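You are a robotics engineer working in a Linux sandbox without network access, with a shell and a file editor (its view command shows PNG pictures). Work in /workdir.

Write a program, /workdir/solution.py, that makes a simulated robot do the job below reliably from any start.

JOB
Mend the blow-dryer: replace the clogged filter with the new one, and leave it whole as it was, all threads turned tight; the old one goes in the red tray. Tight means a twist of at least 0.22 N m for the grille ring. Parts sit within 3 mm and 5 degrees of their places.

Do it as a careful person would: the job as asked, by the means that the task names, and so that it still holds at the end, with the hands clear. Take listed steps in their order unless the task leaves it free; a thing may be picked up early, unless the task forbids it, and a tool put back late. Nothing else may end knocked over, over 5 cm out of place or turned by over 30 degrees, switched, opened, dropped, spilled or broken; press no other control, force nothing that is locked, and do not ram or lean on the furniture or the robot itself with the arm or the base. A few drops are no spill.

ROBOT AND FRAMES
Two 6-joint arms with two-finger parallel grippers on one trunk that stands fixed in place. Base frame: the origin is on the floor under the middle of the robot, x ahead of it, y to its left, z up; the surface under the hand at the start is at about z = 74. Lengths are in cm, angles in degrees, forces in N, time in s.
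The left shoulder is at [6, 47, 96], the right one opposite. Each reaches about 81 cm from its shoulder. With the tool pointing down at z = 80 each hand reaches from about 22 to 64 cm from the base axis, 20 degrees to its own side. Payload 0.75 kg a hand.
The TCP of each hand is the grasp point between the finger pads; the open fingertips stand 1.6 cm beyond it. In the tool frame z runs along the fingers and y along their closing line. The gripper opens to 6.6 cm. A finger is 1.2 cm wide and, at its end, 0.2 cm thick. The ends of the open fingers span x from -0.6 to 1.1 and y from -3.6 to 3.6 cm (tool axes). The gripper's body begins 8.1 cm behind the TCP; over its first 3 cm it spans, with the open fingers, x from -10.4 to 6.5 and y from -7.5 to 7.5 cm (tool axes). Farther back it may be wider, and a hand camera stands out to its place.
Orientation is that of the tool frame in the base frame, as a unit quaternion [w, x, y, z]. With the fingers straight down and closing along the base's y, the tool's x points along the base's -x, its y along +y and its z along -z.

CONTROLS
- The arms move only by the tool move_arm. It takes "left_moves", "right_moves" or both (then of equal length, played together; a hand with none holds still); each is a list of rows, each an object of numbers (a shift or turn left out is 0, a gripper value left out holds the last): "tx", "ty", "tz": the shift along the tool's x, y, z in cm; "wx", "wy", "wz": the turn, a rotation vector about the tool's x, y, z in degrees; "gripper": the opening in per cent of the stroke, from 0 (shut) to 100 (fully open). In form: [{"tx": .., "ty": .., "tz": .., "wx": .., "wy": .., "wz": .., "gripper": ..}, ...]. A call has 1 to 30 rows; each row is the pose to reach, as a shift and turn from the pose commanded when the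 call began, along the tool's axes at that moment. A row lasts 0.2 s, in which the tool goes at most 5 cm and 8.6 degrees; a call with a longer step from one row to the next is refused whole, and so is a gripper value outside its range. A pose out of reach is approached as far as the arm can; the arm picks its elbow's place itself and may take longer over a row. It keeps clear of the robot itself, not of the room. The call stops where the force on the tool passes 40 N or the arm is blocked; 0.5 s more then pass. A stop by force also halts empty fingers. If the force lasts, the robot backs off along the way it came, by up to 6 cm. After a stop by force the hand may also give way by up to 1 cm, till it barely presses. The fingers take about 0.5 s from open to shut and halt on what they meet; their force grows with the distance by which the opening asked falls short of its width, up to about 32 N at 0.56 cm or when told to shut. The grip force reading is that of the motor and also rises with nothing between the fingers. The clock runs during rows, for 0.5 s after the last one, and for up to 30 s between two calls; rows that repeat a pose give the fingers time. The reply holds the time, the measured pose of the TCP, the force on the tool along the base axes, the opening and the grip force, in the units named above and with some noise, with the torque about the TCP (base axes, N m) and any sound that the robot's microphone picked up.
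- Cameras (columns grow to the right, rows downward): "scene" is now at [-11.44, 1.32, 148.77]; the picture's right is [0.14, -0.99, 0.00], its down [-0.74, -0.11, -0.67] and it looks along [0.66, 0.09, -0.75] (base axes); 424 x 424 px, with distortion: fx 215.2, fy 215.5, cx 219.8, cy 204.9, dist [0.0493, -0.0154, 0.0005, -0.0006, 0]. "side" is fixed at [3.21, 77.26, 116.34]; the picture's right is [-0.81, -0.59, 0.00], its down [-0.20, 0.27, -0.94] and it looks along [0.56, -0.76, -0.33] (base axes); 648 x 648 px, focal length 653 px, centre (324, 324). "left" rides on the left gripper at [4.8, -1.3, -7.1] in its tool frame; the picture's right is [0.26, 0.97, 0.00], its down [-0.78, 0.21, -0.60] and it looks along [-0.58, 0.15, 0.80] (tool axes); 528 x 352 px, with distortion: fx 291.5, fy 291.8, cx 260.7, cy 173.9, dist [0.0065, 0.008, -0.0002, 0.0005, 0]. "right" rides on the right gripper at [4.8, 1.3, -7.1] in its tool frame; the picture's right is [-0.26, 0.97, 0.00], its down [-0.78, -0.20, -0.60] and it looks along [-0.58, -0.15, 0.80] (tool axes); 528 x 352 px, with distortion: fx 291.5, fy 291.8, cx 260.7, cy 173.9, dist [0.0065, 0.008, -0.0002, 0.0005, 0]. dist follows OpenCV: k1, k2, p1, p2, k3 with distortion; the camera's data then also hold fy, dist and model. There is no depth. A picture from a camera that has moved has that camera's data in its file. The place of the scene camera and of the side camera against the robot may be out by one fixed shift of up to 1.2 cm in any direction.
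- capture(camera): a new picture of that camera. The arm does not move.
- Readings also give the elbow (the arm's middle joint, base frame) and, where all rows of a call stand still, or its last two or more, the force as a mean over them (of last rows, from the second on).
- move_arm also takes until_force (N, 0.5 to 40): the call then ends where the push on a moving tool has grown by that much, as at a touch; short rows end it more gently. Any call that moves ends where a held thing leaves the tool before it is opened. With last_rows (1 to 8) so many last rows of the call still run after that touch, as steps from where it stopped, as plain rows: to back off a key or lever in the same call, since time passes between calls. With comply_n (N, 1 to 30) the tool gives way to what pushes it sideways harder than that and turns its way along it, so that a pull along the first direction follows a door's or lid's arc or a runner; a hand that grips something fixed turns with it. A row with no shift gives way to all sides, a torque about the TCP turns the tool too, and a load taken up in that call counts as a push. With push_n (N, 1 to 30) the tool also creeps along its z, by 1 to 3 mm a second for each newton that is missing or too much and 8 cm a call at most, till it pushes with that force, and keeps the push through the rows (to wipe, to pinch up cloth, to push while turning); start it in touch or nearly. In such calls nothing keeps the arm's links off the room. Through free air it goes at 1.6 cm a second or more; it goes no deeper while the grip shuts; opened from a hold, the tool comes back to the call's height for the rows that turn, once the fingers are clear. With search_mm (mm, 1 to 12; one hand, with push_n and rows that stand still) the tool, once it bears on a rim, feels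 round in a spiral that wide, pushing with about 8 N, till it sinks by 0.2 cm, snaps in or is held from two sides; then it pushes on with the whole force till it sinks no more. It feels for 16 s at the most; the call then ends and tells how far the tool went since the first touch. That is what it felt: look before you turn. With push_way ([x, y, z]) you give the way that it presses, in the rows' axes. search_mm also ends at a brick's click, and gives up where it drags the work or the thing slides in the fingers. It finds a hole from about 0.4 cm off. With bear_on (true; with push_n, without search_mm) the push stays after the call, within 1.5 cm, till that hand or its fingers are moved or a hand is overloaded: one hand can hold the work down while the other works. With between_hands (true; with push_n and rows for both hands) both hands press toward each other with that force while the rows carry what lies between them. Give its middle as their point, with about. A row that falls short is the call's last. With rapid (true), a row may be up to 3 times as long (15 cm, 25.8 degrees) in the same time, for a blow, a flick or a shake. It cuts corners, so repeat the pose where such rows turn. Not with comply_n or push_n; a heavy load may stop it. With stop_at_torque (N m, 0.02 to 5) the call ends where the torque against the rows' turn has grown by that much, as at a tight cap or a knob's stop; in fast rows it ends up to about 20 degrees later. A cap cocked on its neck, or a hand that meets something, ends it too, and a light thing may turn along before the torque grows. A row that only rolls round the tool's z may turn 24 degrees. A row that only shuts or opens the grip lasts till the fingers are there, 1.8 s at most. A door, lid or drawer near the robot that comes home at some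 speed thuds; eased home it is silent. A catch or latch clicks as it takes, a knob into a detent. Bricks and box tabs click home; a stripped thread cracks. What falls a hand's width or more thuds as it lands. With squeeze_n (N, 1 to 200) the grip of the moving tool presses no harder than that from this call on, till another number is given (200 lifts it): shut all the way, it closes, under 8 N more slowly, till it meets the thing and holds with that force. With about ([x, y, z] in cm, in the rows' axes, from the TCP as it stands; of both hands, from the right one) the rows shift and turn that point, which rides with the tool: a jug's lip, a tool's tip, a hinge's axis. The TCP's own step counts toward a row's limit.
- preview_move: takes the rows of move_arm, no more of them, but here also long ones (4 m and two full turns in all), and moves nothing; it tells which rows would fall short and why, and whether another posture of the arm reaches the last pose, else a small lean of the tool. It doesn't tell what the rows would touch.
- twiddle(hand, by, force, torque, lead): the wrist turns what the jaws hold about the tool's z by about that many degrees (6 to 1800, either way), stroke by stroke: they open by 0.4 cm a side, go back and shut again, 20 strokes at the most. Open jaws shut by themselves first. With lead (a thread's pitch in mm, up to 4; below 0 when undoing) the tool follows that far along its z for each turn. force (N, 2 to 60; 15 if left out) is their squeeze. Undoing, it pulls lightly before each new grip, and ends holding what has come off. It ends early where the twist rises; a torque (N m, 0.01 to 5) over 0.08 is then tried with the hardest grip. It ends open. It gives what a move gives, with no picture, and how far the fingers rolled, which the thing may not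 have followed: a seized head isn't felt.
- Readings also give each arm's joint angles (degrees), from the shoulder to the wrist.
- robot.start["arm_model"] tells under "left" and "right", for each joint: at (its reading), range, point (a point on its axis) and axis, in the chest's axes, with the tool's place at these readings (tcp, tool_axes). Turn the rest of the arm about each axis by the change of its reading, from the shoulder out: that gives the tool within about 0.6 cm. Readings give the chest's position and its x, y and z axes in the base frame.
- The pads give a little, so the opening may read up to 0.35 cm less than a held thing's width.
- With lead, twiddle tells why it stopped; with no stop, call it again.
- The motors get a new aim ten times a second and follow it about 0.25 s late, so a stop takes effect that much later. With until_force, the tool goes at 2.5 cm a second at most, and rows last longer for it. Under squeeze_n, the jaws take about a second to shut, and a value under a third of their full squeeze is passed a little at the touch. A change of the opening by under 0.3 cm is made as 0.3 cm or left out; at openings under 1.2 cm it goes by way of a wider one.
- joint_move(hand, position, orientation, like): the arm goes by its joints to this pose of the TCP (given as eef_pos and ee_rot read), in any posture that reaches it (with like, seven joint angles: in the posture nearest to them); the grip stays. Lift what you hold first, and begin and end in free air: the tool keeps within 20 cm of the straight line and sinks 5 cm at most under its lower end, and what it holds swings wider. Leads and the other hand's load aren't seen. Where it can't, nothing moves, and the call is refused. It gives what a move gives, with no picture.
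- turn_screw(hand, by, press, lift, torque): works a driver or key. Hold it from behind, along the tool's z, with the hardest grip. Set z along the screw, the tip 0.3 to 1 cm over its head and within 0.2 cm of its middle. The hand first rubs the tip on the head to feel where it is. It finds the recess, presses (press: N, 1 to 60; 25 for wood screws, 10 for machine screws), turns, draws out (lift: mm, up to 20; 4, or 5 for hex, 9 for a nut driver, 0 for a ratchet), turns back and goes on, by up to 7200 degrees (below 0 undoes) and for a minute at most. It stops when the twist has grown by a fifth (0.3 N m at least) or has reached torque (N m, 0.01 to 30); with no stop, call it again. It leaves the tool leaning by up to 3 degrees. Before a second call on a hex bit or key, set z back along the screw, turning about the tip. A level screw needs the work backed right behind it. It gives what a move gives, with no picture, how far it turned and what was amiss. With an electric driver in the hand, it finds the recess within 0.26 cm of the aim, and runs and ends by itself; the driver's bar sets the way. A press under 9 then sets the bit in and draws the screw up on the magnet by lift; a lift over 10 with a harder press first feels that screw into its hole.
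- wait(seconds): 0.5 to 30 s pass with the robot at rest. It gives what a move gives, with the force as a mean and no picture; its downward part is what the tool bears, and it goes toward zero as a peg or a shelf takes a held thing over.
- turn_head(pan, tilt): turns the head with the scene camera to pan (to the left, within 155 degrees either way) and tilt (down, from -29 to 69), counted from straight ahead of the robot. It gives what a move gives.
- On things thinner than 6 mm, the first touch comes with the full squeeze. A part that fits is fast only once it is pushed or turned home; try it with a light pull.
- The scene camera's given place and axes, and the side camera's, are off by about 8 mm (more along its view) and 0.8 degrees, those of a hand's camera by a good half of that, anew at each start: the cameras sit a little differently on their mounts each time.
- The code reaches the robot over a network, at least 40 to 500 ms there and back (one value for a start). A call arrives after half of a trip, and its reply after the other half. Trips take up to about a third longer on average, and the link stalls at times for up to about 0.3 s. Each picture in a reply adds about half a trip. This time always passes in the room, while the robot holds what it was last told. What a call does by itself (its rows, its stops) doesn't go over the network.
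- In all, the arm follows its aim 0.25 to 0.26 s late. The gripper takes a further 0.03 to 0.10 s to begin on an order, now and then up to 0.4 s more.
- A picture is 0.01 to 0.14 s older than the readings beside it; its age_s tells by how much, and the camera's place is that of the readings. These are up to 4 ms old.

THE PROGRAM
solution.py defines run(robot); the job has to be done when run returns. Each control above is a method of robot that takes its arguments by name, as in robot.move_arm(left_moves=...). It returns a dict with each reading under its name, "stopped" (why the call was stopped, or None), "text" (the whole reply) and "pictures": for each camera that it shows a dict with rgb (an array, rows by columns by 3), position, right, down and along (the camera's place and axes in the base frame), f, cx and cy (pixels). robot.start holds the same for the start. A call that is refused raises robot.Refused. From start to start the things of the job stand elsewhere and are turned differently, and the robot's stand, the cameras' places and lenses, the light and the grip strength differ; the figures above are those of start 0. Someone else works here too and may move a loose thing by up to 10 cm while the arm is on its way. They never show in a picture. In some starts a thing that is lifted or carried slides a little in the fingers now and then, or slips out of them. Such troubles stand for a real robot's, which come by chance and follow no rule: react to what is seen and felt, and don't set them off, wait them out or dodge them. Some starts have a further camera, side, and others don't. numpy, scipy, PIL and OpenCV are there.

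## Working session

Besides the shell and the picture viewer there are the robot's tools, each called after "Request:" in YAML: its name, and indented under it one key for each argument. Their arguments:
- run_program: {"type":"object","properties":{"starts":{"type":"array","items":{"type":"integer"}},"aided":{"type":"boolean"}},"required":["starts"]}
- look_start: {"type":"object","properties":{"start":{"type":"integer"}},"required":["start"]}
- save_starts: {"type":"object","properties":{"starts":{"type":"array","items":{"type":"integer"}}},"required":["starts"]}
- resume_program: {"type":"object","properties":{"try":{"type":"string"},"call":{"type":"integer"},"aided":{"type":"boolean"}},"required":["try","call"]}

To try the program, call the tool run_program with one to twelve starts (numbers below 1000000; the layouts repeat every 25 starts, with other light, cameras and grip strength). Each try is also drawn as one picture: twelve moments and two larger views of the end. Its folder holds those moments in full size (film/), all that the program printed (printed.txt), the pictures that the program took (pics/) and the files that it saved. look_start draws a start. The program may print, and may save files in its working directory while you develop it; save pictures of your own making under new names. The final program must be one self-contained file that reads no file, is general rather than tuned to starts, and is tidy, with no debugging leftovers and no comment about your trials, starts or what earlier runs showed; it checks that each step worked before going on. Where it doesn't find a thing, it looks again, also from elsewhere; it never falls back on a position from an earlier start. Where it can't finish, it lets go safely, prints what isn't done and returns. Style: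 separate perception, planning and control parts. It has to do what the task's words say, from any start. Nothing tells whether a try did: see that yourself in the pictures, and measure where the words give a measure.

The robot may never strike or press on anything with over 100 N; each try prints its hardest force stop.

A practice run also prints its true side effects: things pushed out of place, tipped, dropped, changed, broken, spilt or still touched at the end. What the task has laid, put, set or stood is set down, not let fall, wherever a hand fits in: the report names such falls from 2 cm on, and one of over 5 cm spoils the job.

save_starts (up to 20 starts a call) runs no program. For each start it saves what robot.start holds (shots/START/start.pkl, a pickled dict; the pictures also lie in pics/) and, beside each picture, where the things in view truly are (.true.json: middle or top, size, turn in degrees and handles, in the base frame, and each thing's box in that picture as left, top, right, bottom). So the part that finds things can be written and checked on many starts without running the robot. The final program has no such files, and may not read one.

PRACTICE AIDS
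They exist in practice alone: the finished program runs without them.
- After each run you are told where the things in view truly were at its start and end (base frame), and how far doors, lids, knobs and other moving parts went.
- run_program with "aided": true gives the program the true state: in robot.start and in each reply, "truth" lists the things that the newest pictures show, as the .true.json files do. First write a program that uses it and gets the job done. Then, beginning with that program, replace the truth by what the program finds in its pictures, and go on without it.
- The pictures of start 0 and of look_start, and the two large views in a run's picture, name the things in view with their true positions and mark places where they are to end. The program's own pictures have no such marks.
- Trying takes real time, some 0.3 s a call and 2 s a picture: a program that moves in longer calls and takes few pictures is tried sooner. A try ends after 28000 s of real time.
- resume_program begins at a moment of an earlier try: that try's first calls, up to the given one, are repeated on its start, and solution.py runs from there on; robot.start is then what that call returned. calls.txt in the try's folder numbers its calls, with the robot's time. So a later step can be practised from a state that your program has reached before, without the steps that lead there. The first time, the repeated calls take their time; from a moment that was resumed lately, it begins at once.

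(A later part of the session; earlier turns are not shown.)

```bash
cd /workdir && ls && cat mk.sh drops.sh lg.sh && wc -l src/* && cat src/1_geometry.py src/2_models.py
```

```text
__pycache__
dev
drops.sh
lg.sh
mk.sh
pics
runs
shots
solution.py
src
start0
summ.py
tmp
#!/bin/sh
cd /workdir; if [ "$1" = final ]; then cat src/[1-8]_*.py > solution.py; else cat src/[1-9]_*.py > solution.py; [ -n "$2" ] && sed -i "s/^RESUME=None/RESUME=('$1',$2)/" solution.py; fi; python -m py_compile solution.py; wc -l solution.py
#!/bin/sh
# drops.sh "python dict" : set dev drops in solution.py
python - "$1" <<'P'
import sys; f='/workdir/solution.py'; s=open(f).read(); open(f,'w').write(s.replace('DROPS={}','DROPS='+sys.argv[1]))
P
#!/bin/sh
# lg.sh RUN_DIR : summary; lg.sh RUN_DIR from to : calls
f=/workdir/runs/$1/out.txt
if [ -z "$2" ]; then awk '/^[0-9]+ /{n=$1; if($0~/STOP/)print substr($0,1,220); next} /^   fit/{next} {print n": "substr($0,1,200)}' $f
else awk -v a=$2 -v b=$3 '/^[0-9]+ /{n=$1} n>=a&&n<=b{print substr($0,1,200)}' $f | sed 's/  */ /g'; fi
   82 src/1_geometry.py
  144 src/2_models.py
  368 src/3_perception.py
  244 src/4_planning.py
  218 src/5_control.py
  466 src/6_job.py
   50 src/9_dev.py
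 1572 total
"""Replace the clogged filter of a blow-dryer and put the old one in the red tray.

Lengths are in cm and angles in degrees; a pose is a 4 x 4 matrix in the base frame.
"""
from contextlib import contextmanager, suppress
from dataclasses import dataclass, replace
from functools import cached_property, partial
from itertools import chain, islice, product
from operator import attrgetter

import cv2
import numpy as np
from numpy.linalg import inv, norm
from scipy.ndimage import distance_transform_edt, gaussian_filter1d
from scipy.spatial.transform import Rotation

# ======================================================================================
# Geometry
# ======================================================================================

UP = np.array([0., 0., 1.])
FINGERS_DOWN = np.diag([-1., 1., -1.])


def rotation(vector):
    return cv2.Rodrigues(np.radians(np.asarray(vector, float)))[0]


def rotation_vector(axes):
    return np.degrees(Rotation.from_matrix(axes).as_rotvec())


def frame(position=(0, 0, 0), axes=np.eye(3)):
    pose = np.eye(4)
    pose[:3, :3], pose[:3, 3] = axes, position
    return pose


def transform(pose, points):
    return np.asarray(points) @ pose[:3, :3].T + pose[:3, 3]


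def unit(vector):
    return vector / (norm(vector, axis=-1, keepdims=True) + 1e-12)


def angle_between(start, end):
    return np.degrees(np.arctan2(norm(np.cross(start, end)), np.dot(start, end)))


def swing(start, end):
    """The shortest turn from one direction to another, as a rotation vector."""
    return unit(np.cross(start, end)) * angle_between(start, end)


def tilt(pose):
    return angle_between(UP, pose[:3, 2])


def nudged(pose, change):
    """The pose shifted by change[:3] and turned by change[3:], both in its own axes."""
    return pose @ frame(change[:3], rotation(change[3:]))


def apart(places, place):
    """The distance as seen from above."""
    return norm(np.asarray(places)[..., :2] - np.asarray(place)[..., :2], axis=-1)


def robust_fit(residuals, guess, spread, outlier, noise):
    """Gauss-Newton steps that play down outliers; the values stay within about spread of 0."""
    prior = 1 / np.square(spread)
    for _ in range(3):
        errors = residuals(guess)
        slopes = np.stack([residuals(guess + step) - errors
                           for step in 1e-4 * np.eye(len(guess))], 1) / 1e-4
        weighted = slopes.T / ((1 + (errors / outlier) ** 2) * noise) ** 2
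        guess = guess - np.linalg.solve(weighted @ slopes + np.diag(prior),
                                        weighted @ errors + prior * guess)
    return guess


# ======================================================================================
# Shapes of the things and of the gripper
# ======================================================================================

@dataclass(eq=False)
class Solid:
    """A convex body. A shape is a list of them, the uppermost first."""
    points: np.ndarray
    above: tuple = ()       # closed runs of point numbers that show as edges from above
    below: tuple = ()       # and from below
    outlined: bool = True   # whether the outline shows as an edge


def turned(profile, above=(), below=(), outlined=True, count=96):
    """A body of revolution from (radius, height) pairs; above and below pick those that show."""
    angles = np.linspace(0, 2 * np.pi, count, endpoint=False)
    points = [np.c_[r * np.cos(angles), r * np.sin(angles), np.full(count, z)]
              for r, z in profile]
    loops = (tuple(np.arange(count) + count * k for k in side) for side in (above, below))
    return Solid(np.vstack(points), *loops, outlined)


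def block(xs, ys, zs, top_only=False):
    corners = [(xs[i], ys[j], z) for z in zs for i, j in ((0, 0), (1, 0), (1, 1), (0, 1))]
    return Solid(np.array(corners, float), (np.arange(4, 8),) * top_only, outlined=not top_only)


def rounded_bar(half_width, half_height, radius, ys, z):
    angles = (np.arange(48) + .5) * np.pi / 24
    arcs = np.c_[np.cos(angles), np.zeros(48), np.sin(angles)]
    section = radius * arcs + np.sign(arcs) * [half_width - radius, 0, half_height - radius]
    return Solid(np.vstack([section + [0, y, z] for y in ys]))


def raised(shape, height):
    return [replace(solid, points=solid.points + height * UP) for solid in shape]


@dataclass
class Band:
    """A round band of a part that the fingers can take."""
    width: float
    height: float


@dataclass(eq=False)
class Part:
    """A round part; its origin is the middle of its underside."""
    name: str
    shape: list
    face: tuple     # inner radius, outer radius and height of what shows from above
    shade: tuple    # least and greatest brightness against the mat, as logarithms
    tint: tuple     # and redness
    sure_fit: float     # the score above which a fit of its shape is beyond doubt
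    grip: Band      # where it is held for fitting
    girth: Band     # where it is held when it has tumbled over
    rests: tuple    # the tilts other than upright in which it can lie
    seat: float     # its height over the neck's rim where it comes to rest
    entry: float    # the height at which its close fit begins

    @property
    def sunk(self):
        """Whether its outline is hidden in the bore once it is seated."""
        return self.seat + self.face[2] < 0

    @property
    def radius(self):
        return self.face[1]

    @cached_property
    def points(self):
        return np.vstack([solid.points for solid in self.shape])

    def lying(self, place, axes=np.eye(3), floor=0.):
        """Its pose when it touches the table, or a floor that high over it, at a place."""
        points = self.points @ axes.T
        middle = (points.min(0) + points.max(0)) / 2
        return frame([*(place[:2] - middle[:2]), TABLE + floor - points[:, 2].min()], axes)


TABLE = 74.
NECK_HEIGHT = 14.5
RING_HOME = -.8
THREAD_PITCH = .2
THREAD_TURNS = 2.
TRAY_SIZE, TRAY_FLOOR, TRAY_RIM = np.array([11., 14.]), .4, 2.6

FILTER_SHAPE = [turned([(.5, 2.4), (.6, 2.2), (.6, .55)], above=[0]), turned([(2.2, .55)]),
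                turned([(2.2, .55), (2.2, 0)])]
OLD_FILTER, NEW_FILTER = (
    Part(name, FILTER_SHAPE, face=(0, 2.2, .5), shade=shade, tint=tint, sure_fit=.65,
         grip=Band(1.1, 1.7), girth=Band(4.3, .3), rests=(132,), seat=-1.3, entry=0.)
    for name, shade, tint in (('clogged filter', (-.9, .05), (.08, .3)),
                              ('new filter', (0., 3.), (-.2, .18))))
GRILLE = Part('grille', [turned([(2., 2.4), (2., .95)]), turned([(2.6, .95), (2.6, .6)]),
                         turned([(2.2, .6), (2.2, 0)])],
              face=(0, 2.6, .9), shade=(-4., -.5), tint=(-.2, .18), sure_fit=.72,
              grip=Band(3.9, 2.), girth=Band(5.1, .8), rests=(112, 180), seat=-.6, entry=0.)
RING = Part('ring', [turned([(2.93, 1.4), (2.05, 1.4), (3., 1.3), (3., 0), (2.7, 0)],
                            above=[0, 1], below=[1, 3, 4], outlined=False)],
            face=(2.05, 2.95, 1.3), shade=(-4., 3.), tint=(-.2, .24), sure_fit=.78,
            grip=Band(5.9, .9), girth=Band(5.9, .7), rests=(90, 180),
            seat=RING_HOME + THREAD_TURNS * THREAD_PITCH, entry=.7)

# The dryer's origin is the middle of its neck's rim; its handle points along -y.
HOUSING = [turned([(3., -1.2), (3.4, -2.47), (3.4, -5.3), (2.28, -11.)]),
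           block((-.58, .58), (-7.0, -5.1), (-2.8, -2.4)),
           rounded_bar(1.36, 1.67, .97, (-2., -14.33), -4.48)]
CRADLE = [block((-2.55, -1.55), (-12.79, -10.86), (-6.3, -3.39), top_only=True),
          block((1.55, 2.55), (-12.79, -10.86), (-6.3, -3.39), top_only=True),
          Solid(block((-2.55, 2.55), (-12.79, -10.86), (-13.76, -6.3)).points, outlined=False),
          block((-3.8, 3.8), (-3.8, 3.8), (-13.76, -11.03), top_only=True),
          block((-4.45, 4.45), (-14.96, 4.94), (-14.5, -13.76))]
NECK = [turned([(2.65, 0), (2.29, 0), (2.65, -1.2)], above=[0, 1], outlined=False)]
OPEN_DRYER = NECK + HOUSING
COVERED_DRYER = raised(GRILLE.shape[:2], GRILLE.seat) + HOUSING


def whole_dryer(ring_height):
    hat = turned([(2., 1.8), (2., ring_height + 1.4)])
    ring = turned([(2.93, 1.4), (3., 1.3), (3., 0)], above=[0], outlined=False)
    return [hat] + raised([ring], ring_height) + HOUSING


FULL_OPENING = 6.6
# The shut finger on the tool's +y side: its straight edges, then its blade and its knuckle.
FINGER_EDGES = (([1.522, 1.518, -1.5], [.881, .22, 1.6], 14),
                ([.881, -.01, 1.6], [-.096, -.01, 1.6], 6),
                ([-.096, -.01, 1.6], [-1.916, .493, -3.5], 18))
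FINGER_BODIES = (
    np.array([[.88, 0, 1.6], [-.1, 0, 1.6], [.88, .22, 1.6], [-2.8, .74, -6], [-2.8, 3, -6],
              [2, .53, -3.8], [2, 2.48, -3.8], [2, .7, -6], [2, 2.5, -6]]),
    np.array([[x, y, z] for y in (.65, 2.4)
              for x, z in ((2, -3.8), (2.9, -4.6), (3.25, -5.3), (3.25, -6.2), (1, -6.2))]))
PAD = np.array([.3, 0, 1.1])    # where the fingers hold a part, in the tool frame
FINGERTIPS = np.array([*product((-.1, .9), (-3.5, 3.5), [1.6])])
# Points on the gripper's rail, cameras, knuckles and wrist, in the tool frame.
GRIPPER_BODY = np.array([*product((-2.8, 0, 2.8), (-7.5, -4, 4, 7.5), [-8.]),
                         *product((4, 6.5), (-3, 0, 3), [-6.]),
                         *product((-10.8, -7), (-2.6, 0, 2.6), [-10.5]),
                         *product((-2.8, 3.2), (-5.8, 5.8), [-4.]),
                         *product((-4, 4), (-4, 4), (-15., -23.))])
```

```bash
cd /workdir && cat src/3_perception.py src/4_planning.py
```

```text
# ======================================================================================
# Perception
# ======================================================================================

GOOD_FIT, CLEAR_FIT = .45, .62
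# How far the dryer may be from where it is expected: shifts and turns in its own axes.
DRYER_SEARCH = (2., 2., .75, 3.5, 3.5, 3.5)
DRYER_SHIFT = (.6, .6, .6, 2., 2., 2.)
DRYER_SWAY = (.25, .25, .2, .75, .75, .75)


def sample(image, pixels):
    pixels = pixels.astype(np.float32)
    return cv2.remap(image, pixels[..., 0], pixels[..., 1], cv2.INTER_LINEAR,
                     borderMode=cv2.BORDER_REPLICATE)


class Picture:
    """A camera picture with its lens, its pose and a mask of what the gripper hides."""

    def __init__(self, data):
        self.rgb = np.asarray(data['rgb'], np.float32)
        self.size = np.array(self.rgb.shape[1::-1])
        self.focal = np.array([data['f'], data.get('fy', data['f'])])
        self.centre = np.array([data['cx'], data['cy']])
        self.distortion = data.get('dist', np.zeros(5))
        left, _, right = np.linalg.svd(np.c_[data['right'], data['down'], data['along']])
        self.pose = frame(data['position'], left @ right)
        self.hidden = np.ones(self.rgb.shape[:2], np.uint8)
        self.hidden[3:-3, 3:-3] = 0

    def plane_points(self, points, pose):
        seen = transform(inv(self.pose) @ pose, points)
        return seen[..., :2] / np.maximum(seen[..., 2:], .1)

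    def pixels(self, points, pose=np.eye(4)):
        x, y = np.moveaxis(self.plane_points(points, pose), -1, 0)
        k1, k2, p1, p2, k3 = self.distortion
        r2 = np.minimum(x * x + y * y, 2.5)
        gain = 1 + r2 * (k1 + r2 * (k2 + r2 * k3))
        bent = [x * gain + 2 * p1 * x * y + p2 * (r2 + 2 * x * x),
                y * gain + 2 * p2 * x * y + p1 * (r2 + 2 * y * y)]
        return np.stack(bent, -1) * self.focal + self.centre

    def pixels_and_normals(self, points, tangents, pose):
        pixels = self.pixels(points, pose)
        along = unit(self.pixels(points + 1e-3 * tangents, pose) - pixels)
        return pixels, along[:, ::-1] * [1, -1]

    def mask(self, points, pose, margin=0):
        """1 where a convex body with these points shows, and that many pixels around it."""
        outline = cv2.convexHull(np.round(self.pixels(points, pose)).astype(np.int32))
        mask = cv2.fillConvexPoly(np.zeros_like(self.hidden), outline, 1)
        return cv2.polylines(mask, [outline], True, 1, max(1, 2 * margin))

    def hide(self, points, pose, margin):
        self.hidden |= self.mask(points, pose, margin)

    @cached_property
    def tones(self):
        """Brightness and two colour differences, with the mat's green stressed."""
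        return self.rgb @ np.array([[.55, .55, .55], [-1.3, 2.6, -1.3], [.7, 0, -.7]], 'f').T

    @cached_property
    def grain(self):
        """The slope of the tones that noise alone gives."""
        slopes = np.diff(cv2.GaussianBlur(self.tones, (0, 0), .9), axis=1)
        return float(np.median(norm(slopes, axis=2)))

    @cached_property
    def edge_maps(self):
        """For eight directions, how clearly an edge with that normal lies near each pixel."""
        tones = cv2.GaussianBlur(self.tones, (0, 0), 1.2)
        gain = 20 / (tones[..., :1] + 50)
        across, down = (cv2.Sobel(tones, -1, *order) * gain for order in ((1, 0), (0, 1)))
        slopes = [norm(across * np.cos(a) + down * np.sin(a), axis=2)
                  for a in np.arange(8) * np.pi / 8]
        clear = [np.clip((slopes[k] - 2 * slopes[k - 4]) / 8, 0, 1).astype('f') for k in range(8)]
        return np.array([cv2.GaussianBlur(cv2.dilate(c, None), (0, 0), 1.5) for c in clear])

    @cached_property
    def against_mat(self):
        """Brightness, greenness and redness of each pixel as logarithms, 0 for the bare mat."""
        red, green, blue = np.moveaxis(np.log(cv2.GaussianBlur(self.rgb, (0, 0), .7) + 8), 2, 0)
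        looks = np.dstack([(red + green + blue) / 3, green - (red + blue) / 2, red - blue])
        greenest = looks[..., 1] > .7 * np.percentile(looks[..., 1], 95)
        return looks - np.median(looks[greenest], axis=0)

    def nearest_edges(self, pixels, normals, reach):
        """The best edge along each normal within reach, and whether it is a clear one."""
        steps = np.arange(-reach - 2, reach + 2.01, .5)
        lines = pixels[:, None] + normals[:, None] * steps[:, None]
        aside = (normals[:, ::-1] * [1, -1])[:, None]
        profiles = np.mean([sample(self.tones, lines + k * aside) for k in (-1, 0, 1)], axis=0)
        slopes = 2 * norm(gaussian_filter1d(profiles, 1.4, axis=1, order=1), axis=2)
        before, at, after, steps = slopes[:, :-2], slopes[:, 1:-1], slopes[:, 2:], steps[1:-1]
        peaks = (at >= before) & (at > after) & (abs(steps) <= reach)
        best = np.arange(len(at)), (peaks * at * np.exp(-.5 * (steps / reach) ** 2)).argmax(1)
        bend = np.minimum((before - 2 * at + after)[best], -1e-6)
        offsets = np.clip(steps[best[1]] + .25 * (before - after)[best] / bend, -reach, reach)
        clear = peaks[best] & (at[best] > 2 + 2.5 * self.grain)
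        return pixels + normals * offsets[:, None], clear


@dataclass
class Fit:
    pose: np.ndarray
    score: float    # the share of the shape's edges that the picture bears out


def along_loop(pixels, loop, gap):
    """Evenly spaced places on a closed run of points: from, to and share of the way."""
    ahead = np.roll(loop, -1)
    lengths = np.minimum(norm(pixels[ahead] - pixels[loop], axis=1), 800)
    starts = np.r_[0, np.cumsum(lengths)]
    marks = np.arange(gap / 2, starts[-1], gap)
    k = np.searchsorted(starts, marks, 'right') - 1
    return loop[k], ahead[k], ((marks - starts[k]) / lengths[k])[:, None]


def visible_edges(picture, shape, pose, hidden, gap=3):
    """Points on those edges of the shape that the camera sees, and their tangents."""
    hidden, points, tangents = hidden.copy(), [], []
    from_above = (inv(pose) @ picture.pose)[2, 3] > 1
    for solid in shape if from_above else shape[::-1]:
        pixels = picture.pixels(solid.points, pose)
        flat = (300 * picture.plane_points(solid.points, pose)).astype(np.float32)
        outline = cv2.convexHull(flat, returnPoints=False).ravel()
        for loop in (outline,) * solid.outlined + (solid.above if from_above else solid.below):
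            start, end, share = along_loop(pixels, loop, gap)
            ahead = solid.points[end] - solid.points[start]
            spots = solid.points[start] + share * ahead
            at = np.clip(picture.pixels(spots, pose) + .5, 0, picture.size - 1).astype(int)
            free = hidden[at[:, 1], at[:, 0]] == 0
            points.append(spots[free])
            tangents.append(ahead[free])
        corners = np.round(pixels[outline]).astype(np.int32)
        cv2.fillPoly(hidden, [corners], 1)
        cv2.polylines(hidden, [corners], True, 1, 4)
    return np.vstack(points), np.vstack(tangents)


def refine(picture, shape, expected, change, spread):
    """Draw the shape's edges onto those of the picture, starting from a changed pose."""
    for reach in (5, 4, 3, 2, 2):
        pose = nudged(expected, change)
        points, tangents = visible_edges(picture, shape, pose, picture.hidden)
        if len(points) < 20:
            return Fit(pose, 0.)
        pixels, normals = picture.pixels_and_normals(points, tangents, pose)
        found, clear = picture.nearest_edges(pixels, normals, reach)

        def misses(trial):
            return ((picture.pixels(points, nudged(expected, trial)) - found) * normals)[clear].sum(1)

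        change = robust_fit(misses, change, spread, outlier=.5 * reach, noise=1.)
    return Fit(nudged(expected, change), np.sum(abs(misses(change)) < .8) / (len(points) + 8))


def locate(picture, shape, expected, spread, plausible=lambda pose: True):
    """Fit a shape whose pose may be off by twice the spread: shifts and turns in its own axes."""
    spread, camera = np.array(spread, float), inv(expected) @ picture.pose
    sight = -camera[:3, 3]
    span = int(np.clip(2 * spread[:2].max() * picture.focal[0] / norm(sight), 6, 70)) // 2 * 2
    points, tangents = visible_edges(picture, shape, expected, 0 * picture.hidden, gap=5)
    if len(points) < 10:
        return Fit(expected, 0.)
    maps = np.pad(np.where(picture.hidden, .2, picture.edge_maps),
                  [(0, 0), (2 * span,) * 2, (2 * span,) * 2], constant_values=.2)
    windows = np.lib.stride_tricks.sliding_window_view(maps, (2 * span + 1,) * 2, (1, 2))
    guesses = []
    for draw in [np.zeros(4), *np.random.default_rng(0).normal(size=(120, 4))]:
        change = np.r_[draw[0] * spread[2] * unit(sight), draw[1:] * spread[3:]]
        pixels, normals = picture.pixels_and_normals(points, tangents, nudged(expected, change))
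        directions = np.round(np.arctan2(normals[:, 1], normals[:, 0]) * 8 / np.pi).astype(int) % 8
        at = np.clip(pixels + span + .5, 0, picture.size + 2 * span - 1).astype(int)
        scores = windows[directions, at[:, 1], at[:, 0], ::2, ::2].mean(0)
        offset = 2 * np.array(np.unravel_index(scores.argmax(), scores.shape))[::-1] - span
        distance = (sight + change[:3]) @ camera[:3, 2]
        change[:3] += camera[:3, :2] @ (offset / picture.focal) * distance
        guesses.append((scores.max(), change))
    guesses.sort(key=lambda guess: -guess[0])
    starts = [change for _, change in guesses[:40] if plausible(nudged(expected, change))][:4]
    fits = [refine(picture, shape, expected, change, spread) for change in [np.zeros(6)] + starts]
    return max((fit for fit in fits if plausible(fit.pose)), default=Fit(expected, 0.),
               key=lambda fit: fit.score + .05 * (fit is fits[0]))


def looks_like(picture, part, pose):
    """Whether the picture has the part's grey shade where that pose puts it."""
    _, outer, height = part.face
    pixels = picture.pixels(turned([(outer - .45, height)]).points, pose)[None]
    looks = sample(picture.against_mat, pixels)[sample(picture.hidden, pixels) == 0]
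    if len(looks) < 6:
        return False
    bright, green, red = np.median(looks, axis=0)
    return part.shade[0] < bright < part.shade[1] and green < -.1 and part.tint[0] < red < part.tint[1]


def best_fit(fits, enough, at_least=1):
    """The best of the first fits if it scores enough, else the best of them all."""
    score = attrgetter('score')
    first = max(islice(fits, at_least), key=score)
    return first if first.score > enough else max(first, *fits, key=score)


def locate_lying(picture, part, place):
    """Fit a part that lies about at a place on the table, upright or tumbled over."""
    turns = [(np.eye(3), 3), (np.eye(3), 10)] + [
        (rotation(yaw * UP) @ rotation([0, rest, 0]), 9) for rest in part.rests
        for yaw in ([0] if rest == 180 else range(0, 360, 30))]

    def can_rest(pose):
        return (min(abs(tilt(pose) - rest) for rest in (0, *part.rests)) < 14
                and -1 < transform(pose, part.points)[:, 2].min() - TABLE < 1.3
                and looks_like(picture, part, pose))

    fits = (locate(picture, part.shape, part.lying(place, axes), (.8, .8, .6, turn, turn, .1), can_rest)
            for axes, turn in turns)
    return best_fit(fits, part.sure_fit, at_least=2)


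def locate_on_neck(picture, part, dryer):
    """Fit a part that lies in its seat in the dryer, or askew above it."""
    seat = dryer @ frame(part.seat * UP)
    by_shade = Fit(seat, float(looks_like(picture, part, seat)))
    if part.sunk and refine(picture, NECK, dryer, np.zeros(6), DRYER_SWAY).score > .85:
        return by_shade

    def can_rest(pose):
        offset = inv(seat) @ pose
        shows = not part.sunk or tilt(offset) > 14 or norm(offset[:2, 3]) > .5
        return (shows and transform(offset, part.points)[:, 2].min() > -.8
                and looks_like(picture, part, pose))

    trials = [(seat, (.25, .25, .25, 2, 2, .1))] + [
        (dryer @ frame((part.entry + rise) * UP), (.8, .8, .5, 14, 14, .1)) for rise in (-.3, .6)]
    fit = best_fit((locate(picture, part.shape, *trial, can_rest) for trial in trials), CLEAR_FIT)
    return by_shade if part.sunk and fit.score < CLEAR_FIT else fit


def locate_held(picture, part, tool, in_tool):
    """Fit a part between the fingers, where it can only slide and swivel in their plane."""
    middle, axis = transform(in_tool, part.grip.height * UP) * [1, 0, 1], in_tool[:3, 2]
    axes = rotation([0, np.degrees(np.arctan2(axis[0], axis[2])), 0])
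    expected = tool @ frame(middle - part.grip.height * axes[:, 2], axes)
    fits = (locate(picture, part.shape, expected, spread, partial(looks_like, picture, part))
            for spread in ((.2, .1, .2, 1.5, 3, .1), (.7, .15, .5, 3, 12, .1)))
    return best_fit(fits, part.sure_fit)


def locate_fingers(picture, tool, opening):
    """Fit the tool's pose to the fingers' edges in the picture of its own camera."""
    points, tangents = [], []
    for side, (start, end, count) in product((-1, 1), FINGER_EDGES):
        line = np.linspace(start, end, count + 2)[1:-1] + [0, opening / 2, 0]
        points.extend(line * [1, side, 1])
        tangents.extend([np.subtract(end, start) * [side, 1, side]] * count)
    points, tangents = np.array(points), np.array(tangents)
    in_camera = inv(picture.pose) @ tool

    def tool_at(change):
        return nudged(picture.pose, change) @ in_camera

    shifts = np.array(list(product(np.linspace(-1.3, 1.3, 27), repeat=3)))
    pixels = picture.pixels(transform(in_camera, points) + shifts[:, None], picture.pose)
    _, normals = picture.pixels_and_normals(points, tangents, tool)
    light = cv2.GaussianBlur(np.log(picture.rgb.mean(2) + 15), (0, 0), 2)
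    contrast = sample(light, pixels + 3 * normals) - sample(light, pixels - 3 * normals)
    change = np.r_[shifts[abs(np.clip(contrast, -.7, .7).mean(1)).argmax()], 0, 0, 0]
    for reach in (8, 4, 2, 2):
        pixels, normals = picture.pixels_and_normals(points, tangents, tool_at(change))
        found, clear = picture.nearest_edges(pixels, normals, reach)
        clear &= np.all((pixels > 4) & (pixels < picture.size - 5), axis=1)

        def misses(trial):
            return ((picture.pixels(points, tool_at(trial)) - found) * normals)[clear].sum(1)

        change = robust_fit(misses, change, [.4] * 6, outlier=.5 * reach, noise=.2)
    return Fit(tool_at(change), np.sum(abs(misses(change)) < .5) / len(points))


CELL = .25
GRID = np.stack(np.meshgrid(np.arange(10, 85, CELL), np.arange(-50, 75, CELL), indexing='ij'), -1)


class TopView:
    """A picture laid out on GRID as if all that it shows were at one height over the table."""

    def __init__(self, picture, height=0.):
        pixels = picture.pixels(np.dstack([GRID, np.full(GRID.shape[:2], TABLE + height)]))
        self.picture, self.seen = picture, sample(picture.hidden, pixels) == 0
        self.bright, green, red = np.moveaxis(sample(picture.against_mat, pixels), 2, 0)
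< truncated lines 294-306 >
... = (cv2.filter2D(layer.astype(np.float32), -1, kernel)
                       for layer in (values * self.seen, self.seen))
        return total / np.maximum(seen, .6 * kernel.sum())

    def share_at(self, values, place, inner, outer):
        cells = self.seen & (abs(apart(GRID, place) - (inner + outer) / 2) <= (outer - inner) / 2)
        return values[cells].sum() / max(cells.sum(), 1)

    def room(self):
        """From each cell, how far the mat is seen to be bare."""
        return CELL * distance_transform_edt(self.mat & self.seen)


def best_places(scores, least, count):
    """The places of the highest peaks of a map over GRID."""
    scores, places = scores.copy(), []
    while len(places) < count and scores.max() > least:
        places.append(GRID[np.unravel_index(scores.argmax(), scores.shape)])
        scores[apart(GRID, places[-1]) < 4] = -np.inf
    return places


def spot_part(picture, part, near, least=.5):
    """Places where something of the part's size and shade lies on the table, likeliest first."""
    inner, outer, height = part.face
    view = TopView(picture, height)
    around = view.share(view.grey, outer + .5, outer + 1.3)
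    hole = view.share(view.grey, 0, inner - .9) if inner else 0
    cover = view.share(view.grey, inner, outer - .15)
    shade = view.share(view.bright * view.grey, inner, outer - .15) / np.maximum(cover, .05)
    scores = (cover - 2 * around - .5 * hole) * (part.shade[0] < shade) * (shade < part.shade[1])
    return best_places(np.where(scores > least, 1 + scores - .006 * apart(GRID, near), 0), 0, 3)


def spot_tray(picture):
    """The middle of the tray-sized oblong that takes in most red and least else, if any."""
    view = TopView(picture, .8 * TRAY_RIM)
    votes = ((2. * view.red - 1) * view.seen).astype(np.float32)
    cells = CELL * np.moveaxis(np.mgrid[-36:37, -36:37], 0, -1)
    oblongs = [np.all(abs(cells @ rotation(yaw * UP)[:2, :2]) < TRAY_SIZE / 2, axis=-1)
               for yaw in range(0, 180, 6)]
    scores = np.max([cv2.filter2D(votes, -1, oblong / oblong.sum()) for oblong in oblongs], axis=0)
    return GRID[scores > .98 * scores.max()].mean(0) if scores.max() > .1 else None


def spot_dryer(picture):
    """The dryer's rough pose from the colours of its grille, body, handle and cradle."""
    marks = (('black', 15.8, [(0, 0)] * 3 + [(1, 0), (-1, 0), (0, 1), (0, -1)]),
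             ('cream', 10.5, [(0, y) for y in (2, 0, -2, -4, -8, -10, -13)]),
             ('cream', 7., [(0, 0), (1.5, 0), (-1.5, 0), (0, 1.5), (0, -1.5)]),
             ('wood', .7, list(product((-3, 0, 3), (3.5, -5, -9, -13.5)))))
    layers = [(cv2.blur(getattr(TopView(picture, height), colour).astype('f'), (5, 5)), places)
              for colour, height, places in marks]
    best = Fit(np.eye(4), 0.)
    for yaw in range(-180, 180, 4):
        axes = rotation(yaw * UP)
        scores = np.mean([np.roll(layer, np.round(-axes[:2, :2] @ place / CELL).astype(int), (0, 1))
                          for layer, places in layers for place in places], axis=0)
        for place in best_places(scores, best.score, 1):
            best = Fit(frame([*place, TABLE + NECK_HEIGHT], axes), scores.max())
    return best


# ======================================================================================
# Planning
# ======================================================================================

BASE, SHOULDER, ELBOW, FOREARM, WRIST, ROLL = range(6)
ROLL_LIMIT = 165.
HOVER_HEIGHT = TABLE + 8.5
CRUISE_HEIGHT = TABLE + NECK_HEIGHT + 6.8


class Arm:
    """The kinematics of one arm."""
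    REAL_JOINTS = [0, 1, 3, 4, 5, 6]
    WRIST_LENGTH = 20.
    WRIST_REACH = 59.9
    NEAREST, FARTHEST = 22., 59.    # of the tool from the shoulder, as seen from above

    def __init__(self, start, side):
        model = start['arm_model'][side]
        chest = frame(start['chest position'], np.transpose(start['chest axes']))
        self.rest = np.array(model['at'])[self.REAL_JOINTS]
        self.limits = np.array(model['range'])[self.REAL_JOINTS]
        self.limits[WRIST, 0] = 4
        self.points = transform(chest, model['point'])[self.REAL_JOINTS]
        self.axes = unit(np.array(model['axis'])[self.REAL_JOINTS] @ chest[:3, :3].T)
        self.tool = chest @ frame(model['tcp'], np.transpose(model['tool_axes']))
        self.tool[:3, :3] = rotation(rotation_vector(self.tool[:3, :3]))
        self.shoulder = np.r_[self.points[BASE, :2], self.points[SHOULDER, 2]]

    def pose_and_slopes(self, joints):
        """The tool's pose, and its shift and turn for one degree of each joint."""
        pose, points, axes = np.eye(4), [], []
        for point, axis, angle in zip(self.points, self.axes, joints - self.rest):
            points.append(transform(pose, point))
            axes.append(pose[:3, :3] @ axis)
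            turn = rotation(axis * angle)
            pose = pose @ frame(point - turn @ point, turn)
        pose = pose @ self.tool
        return pose, np.c_[np.radians(np.cross(axes, pose[:3, 3] - points)), axes].T

    def pose(self, joints):
        return self.pose_and_slopes(joints)[0]

    def solve(self, goal, joints):
        """The joint angles near the given ones for a pose; its place counts most."""
        weights = np.array([1, 1, 1, .03, .03, .03])
        for _ in range(20):
            pose, slopes = self.pose_and_slopes(joints)
            miss = np.r_[goal[:3, 3] - pose[:3, 3], rotation_vector(goal[:3, :3] @ pose[:3, :3].T)]
            step = np.linalg.lstsq(slopes * weights[:, None], miss * weights, rcond=1e-5)[0]
            joints = joints + step / max(1, abs(step).max() / 15)
            if abs(step).max() < 1e-3:
                break
        return joints

    def small_shift(self, joints, shift):
        """A change of joints: sideways by the wrist, which sticks least, upward by the shoulder."""
        used = [SHOULDER, WRIST, FOREARM if joints[WRIST] > 50 else BASE]
        change = np.zeros(6)
        change[used] = np.linalg.lstsq(self.pose_and_slopes(joints)[1][:3, used], shift, rcond=.1)[0]
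        return change

    def bearing(self, place):
        return np.degrees(np.arctan2(*(place[:2] - self.shoulder[:2])[::-1]))

    def serves(self, places, margin=0.):
        """Whether the hand gets to these places on the table from above."""
        distances = apart(places, self.shoulder)
        return (self.NEAREST + margin < distances) & (distances < self.FARTHEST - margin)

    def allows(self, path, margin=0.):
        return np.all((self.limits[:, 0] + margin <= path) & (path <= self.limits[:, 1] - margin))

    def within_reach(self, pose):
        """The pose, kept off the shoulder and leaning outward as far as the arm's length needs."""
        outward = rotation(self.bearing(pose[:3, 3]) * UP)[:, 0]
        pose = frame(max(0, self.NEAREST - apart(pose[:3, 3], self.shoulder)) * outward) @ pose
        for _ in range(90):
            if norm(transform(pose, [0, 0, -self.WRIST_LENGTH]) - self.shoulder) < self.WRIST_REACH:
                break
            pose = frame(pose[:3, 3], rotation(.5 * np.cross(outward, UP)) @ pose[:3, :3])
        return pose

    def line(self, joints, goal, step):
        """Joint angles along a straight way to the goal; a long roll is made beforehand."""
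        start, goal = self.pose(joints), self.within_reach(goal)
        way, lean = goal[:3, 3] - start[:3, 3], swing(start[:3, 2], goal[:3, 2])
        count = int(max(norm(way) / step, norm(lean) / 4)) + 1
        path = [joints]
        for share in np.linspace(0, 1, count + 1)[1:]:
            pose = frame(start[:3, 3] + share * way, rotation(share * lean) @ start[:3, :3])
            path.append(self.solve(self.within_reach(pose), path[-1]))
        path = np.array(path)
        end, slopes = self.pose_and_slopes(path[-1])
        rest = rotation_vector(goal[:3, :3] @ end[:3, :3].T) @ slopes[3:, ROLL]
        last = np.clip((path[-1, ROLL] + rest + 180) % 360 - 180, *self.limits[ROLL] + [6, -6])
        first = np.clip(joints[ROLL], last - 7 * count, last + 7 * count)
        path[:, ROLL] = np.linspace(first, last, count + 1)
        return list(path[1 if first == joints[ROLL] else 0:])

    def reaches(self, goal):
        """Whether the tool gets to the pose with all joints well within their range."""
        joints = np.array([-self.bearing(goal[:3, 3]), 30, 90, 0, 60, 0])
        path = self.line(joints, goal, step=10)
        miss = inv(goal) @ self.pose(path[-1])
        return (self.allows(path, margin=6) and norm(miss[:3, 3]) < .1
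                and norm(rotation_vector(miss[:3, :3])) < 3)


def tool_axes(yaw, pitch=0.):
    return rotation(yaw * UP) @ FINGERS_DOWN @ rotation([0, pitch, 0])


def tool_over(place, height, yaw=0.):
    return frame([*place[:2], height], tool_axes(yaw))


def backed(tool, distance):
    return tool @ frame([0, 0, -distance])


def grip_pose(band, pose, axes):
    """The tool's pose, with these axes, for taking a part that lies at pose by a band."""
    return frame(transform(pose, band.height * UP) - axes @ PAD, axes)


def holding_pose(tool, in_tool, goal):
    """The tool's pose that brings what it holds to the goal's place and axis."""
    axes = rotation(swing((tool @ in_tool)[:3, 2], goal[:3, 2])) @ tool[:3, :3]
    return frame(goal[:3, 3] - axes @ in_tool[:3, 3], axes)


def fitting_pose(arm, in_tool, goal):
    """A holding pose within reach, with the hand turned as little as may be."""
    poses = [holding_pose(frame(axes=tool_axes(yaw)), in_tool, goal)
             for yaw in sorted(range(-180, 180, 30), key=abs)]
    return next(filter(arm.reaches, poses), poses[0])


def held_well(part, in_tool):
    """Whether a part sits straight and far enough between the pads to be fitted."""
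    x, _, z = transform(in_tool, part.grip.height * UP) - PAD
    return tilt(in_tool) > 166 and abs(x) < .6 and abs(z) < .7


def distance_to_dryer(places, dryer):
    """From the line through the dryer's body and handle, seen from above."""
    local = (np.asarray(places)[..., :2] - dryer[:2, 3]) @ dryer[:2, :2]
    return np.hypot(local[..., 0], local[..., 1] - np.clip(local[..., 1], -13, 0))


def route(start, goal, dryer):
    """Poses that lead to the goal: low over the table, high wherever the dryer is near."""
    if apart(start[:3, 3], goal[:3, 3]) < 2 and angle_between(start[:3, 0], goal[:3, 0]) < 25:
        return [goal]
    lean = max(norm(pose[:2, 2]) for pose in (start, goal))
    places = np.linspace(start[:3, 3], goal[:3, 3], 60)
    near = places[distance_to_dryer(places, dryer) < 10 + 20 * lean]
    corners = [(places[0], start, HOVER_HEIGHT - 1), (places[-1], goal, HOVER_HEIGHT - 1)]
    if len(near):
        corners[1:1] = [(near[0], start, CRUISE_HEIGHT), (near[-1], goal, CRUISE_HEIGHT)]
    return [frame([x, y, max(z, least)], pose[:3, :3]) for (x, y, z), pose, least in corners] + [goal]


def lookouts(arm):
    """High poses from which the hand's camera sees all sides of the table within its reach."""
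    for bearing in -np.sign(arm.shoulder[1]) * np.array([35, 10, 55]):
        place = arm.shoulder + rotation(bearing * UP) @ [45, 0, 0]
        for roll in (0, 75, 150, -75, -150):
            yield tool_over(place, CRUISE_HEIGHT + 2, bearing + roll)


def free_place(part, room, dryer, giver, taker):
    """A place with room for a part that the giving arm gets to, and if may be the taking one."""
    room = np.minimum(np.minimum(room, distance_to_dryer(GRID, dryer) - 6), 9)
    detour = apart(GRID, dryer[:2, 3]) + apart(GRID, giver.shoulder)
    scores = room - .04 * detour + 20 * taker.serves(GRID, margin=3)
    fits = (room > part.radius + 2) & giver.serves(GRID, margin=3)
    return next(iter(best_places(np.where(fits, scores, -np.inf), -np.inf, 1)), None)


class Surroundings:
    """The tall things on the table, for choosing poses of one arm's tool that clear them."""
    AMPLE = 2.5
    TURNS = [tool_axes(*turn) for turn in product(range(-180, 180, 10), range(-60, 61, 10))]

    def __init__(self, low, dryer, arm):
        depths = CELL * distance_transform_edt(~low)
        bulky = (depths > 0) & (CELL * distance_transform_edt(depths < 3.5) < 4.5)
        heights = np.minimum(1 + 2 * depths, 22) * bulky
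        heights[distance_to_dryer(GRID, dryer) < 2.7] = 12.
        heights[apart(GRID, dryer[:2, 3]) < 3.6] = 17.
        self.tops = np.dstack([GRID, TABLE + heights])[::3, ::3][heights[::3, ::3] > 0]
        self.dryer, self.arm = dryer, arm

    def clearance(self, tool):
        if norm(tool[:3, 3] - transform(self.dryer, 3 * UP)) < 4:
            return self.AMPLE
        points = transform(tool, np.r_[GRIPPER_BODY, FINGERTIPS])
        if points[:len(GRIPPER_BODY), 2].min() < TABLE + 2:
            return 0.
        gaps = points[:, None] - self.tops[apart(self.tops, tool[:3, 3]) < 24]
        gaps[..., 2] = np.maximum(gaps[..., 2], 0)
        return norm(gaps, axis=2).min(initial=self.AMPLE)

    def choose(self, options):
        """Of (tool pose, cost) pairs, the pose that is cheapest, clearest and within reach."""
        best, least = None, np.inf
        priced = [(tool, cost + .3 * norm(tool[:3, 1] - [0, 1, 0])) for tool, cost in options]
        for tool, cost in sorted(priced, key=lambda option: option[1]):
            if cost >= least:
                break
            clearance = self.clearance(tool)
            total = cost + self.AMPLE - clearance
            if clearance > .6 and total < least and self.arm.reaches(tool):
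                best, least = tool, total
        return best

    def view(self, place):
        """A pose a little short of a place, from which the hand's camera sees it well."""
        return self.choose((tool_over(place, height, yaw) @ frame([3, 0, 0]), cost)
                           for height, cost in ((HOVER_HEIGHT + 1.5, 0), (CRUISE_HEIGHT, 1.4))
                           for yaw in range(-180, 180, 15))

    def grasp(self, band, pose):
        """A pose for taking a part: shutting across its axis, and as nearly along it as may be."""
        axis = pose[:3, 2] if tilt(pose) > 8 else UP
        options = []
        for axes in self.TURNS:
            tool, skew = grip_pose(band, pose, axes), abs(axes[:, 1] @ axis)
            tool[2, 3] += max(0, TABLE + .1 - transform(tool, FINGERTIPS)[:, 2].min())
            if skew < .1:
                options.append((tool, 5 * skew + .1 * angle_between(-axes[:, 2], axis)))
        return self.choose(options)

    def put_down(self, part, in_tool, place, floor=0.):
        """A pose in which the held part touches the table, as nearly upright as may be."""
        poses = [part.lying(place, axes @ in_tool[:3, :3], floor) for axes in self.TURNS]
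        tool = self.choose((pose @ inv(in_tool), .1 * tilt(pose)) for pose in poses)
        if tool is not None and tilt(tool @ in_tool) < 9:
            return holding_pose(tool, in_tool, part.lying(place, floor=floor))
        return tool
```

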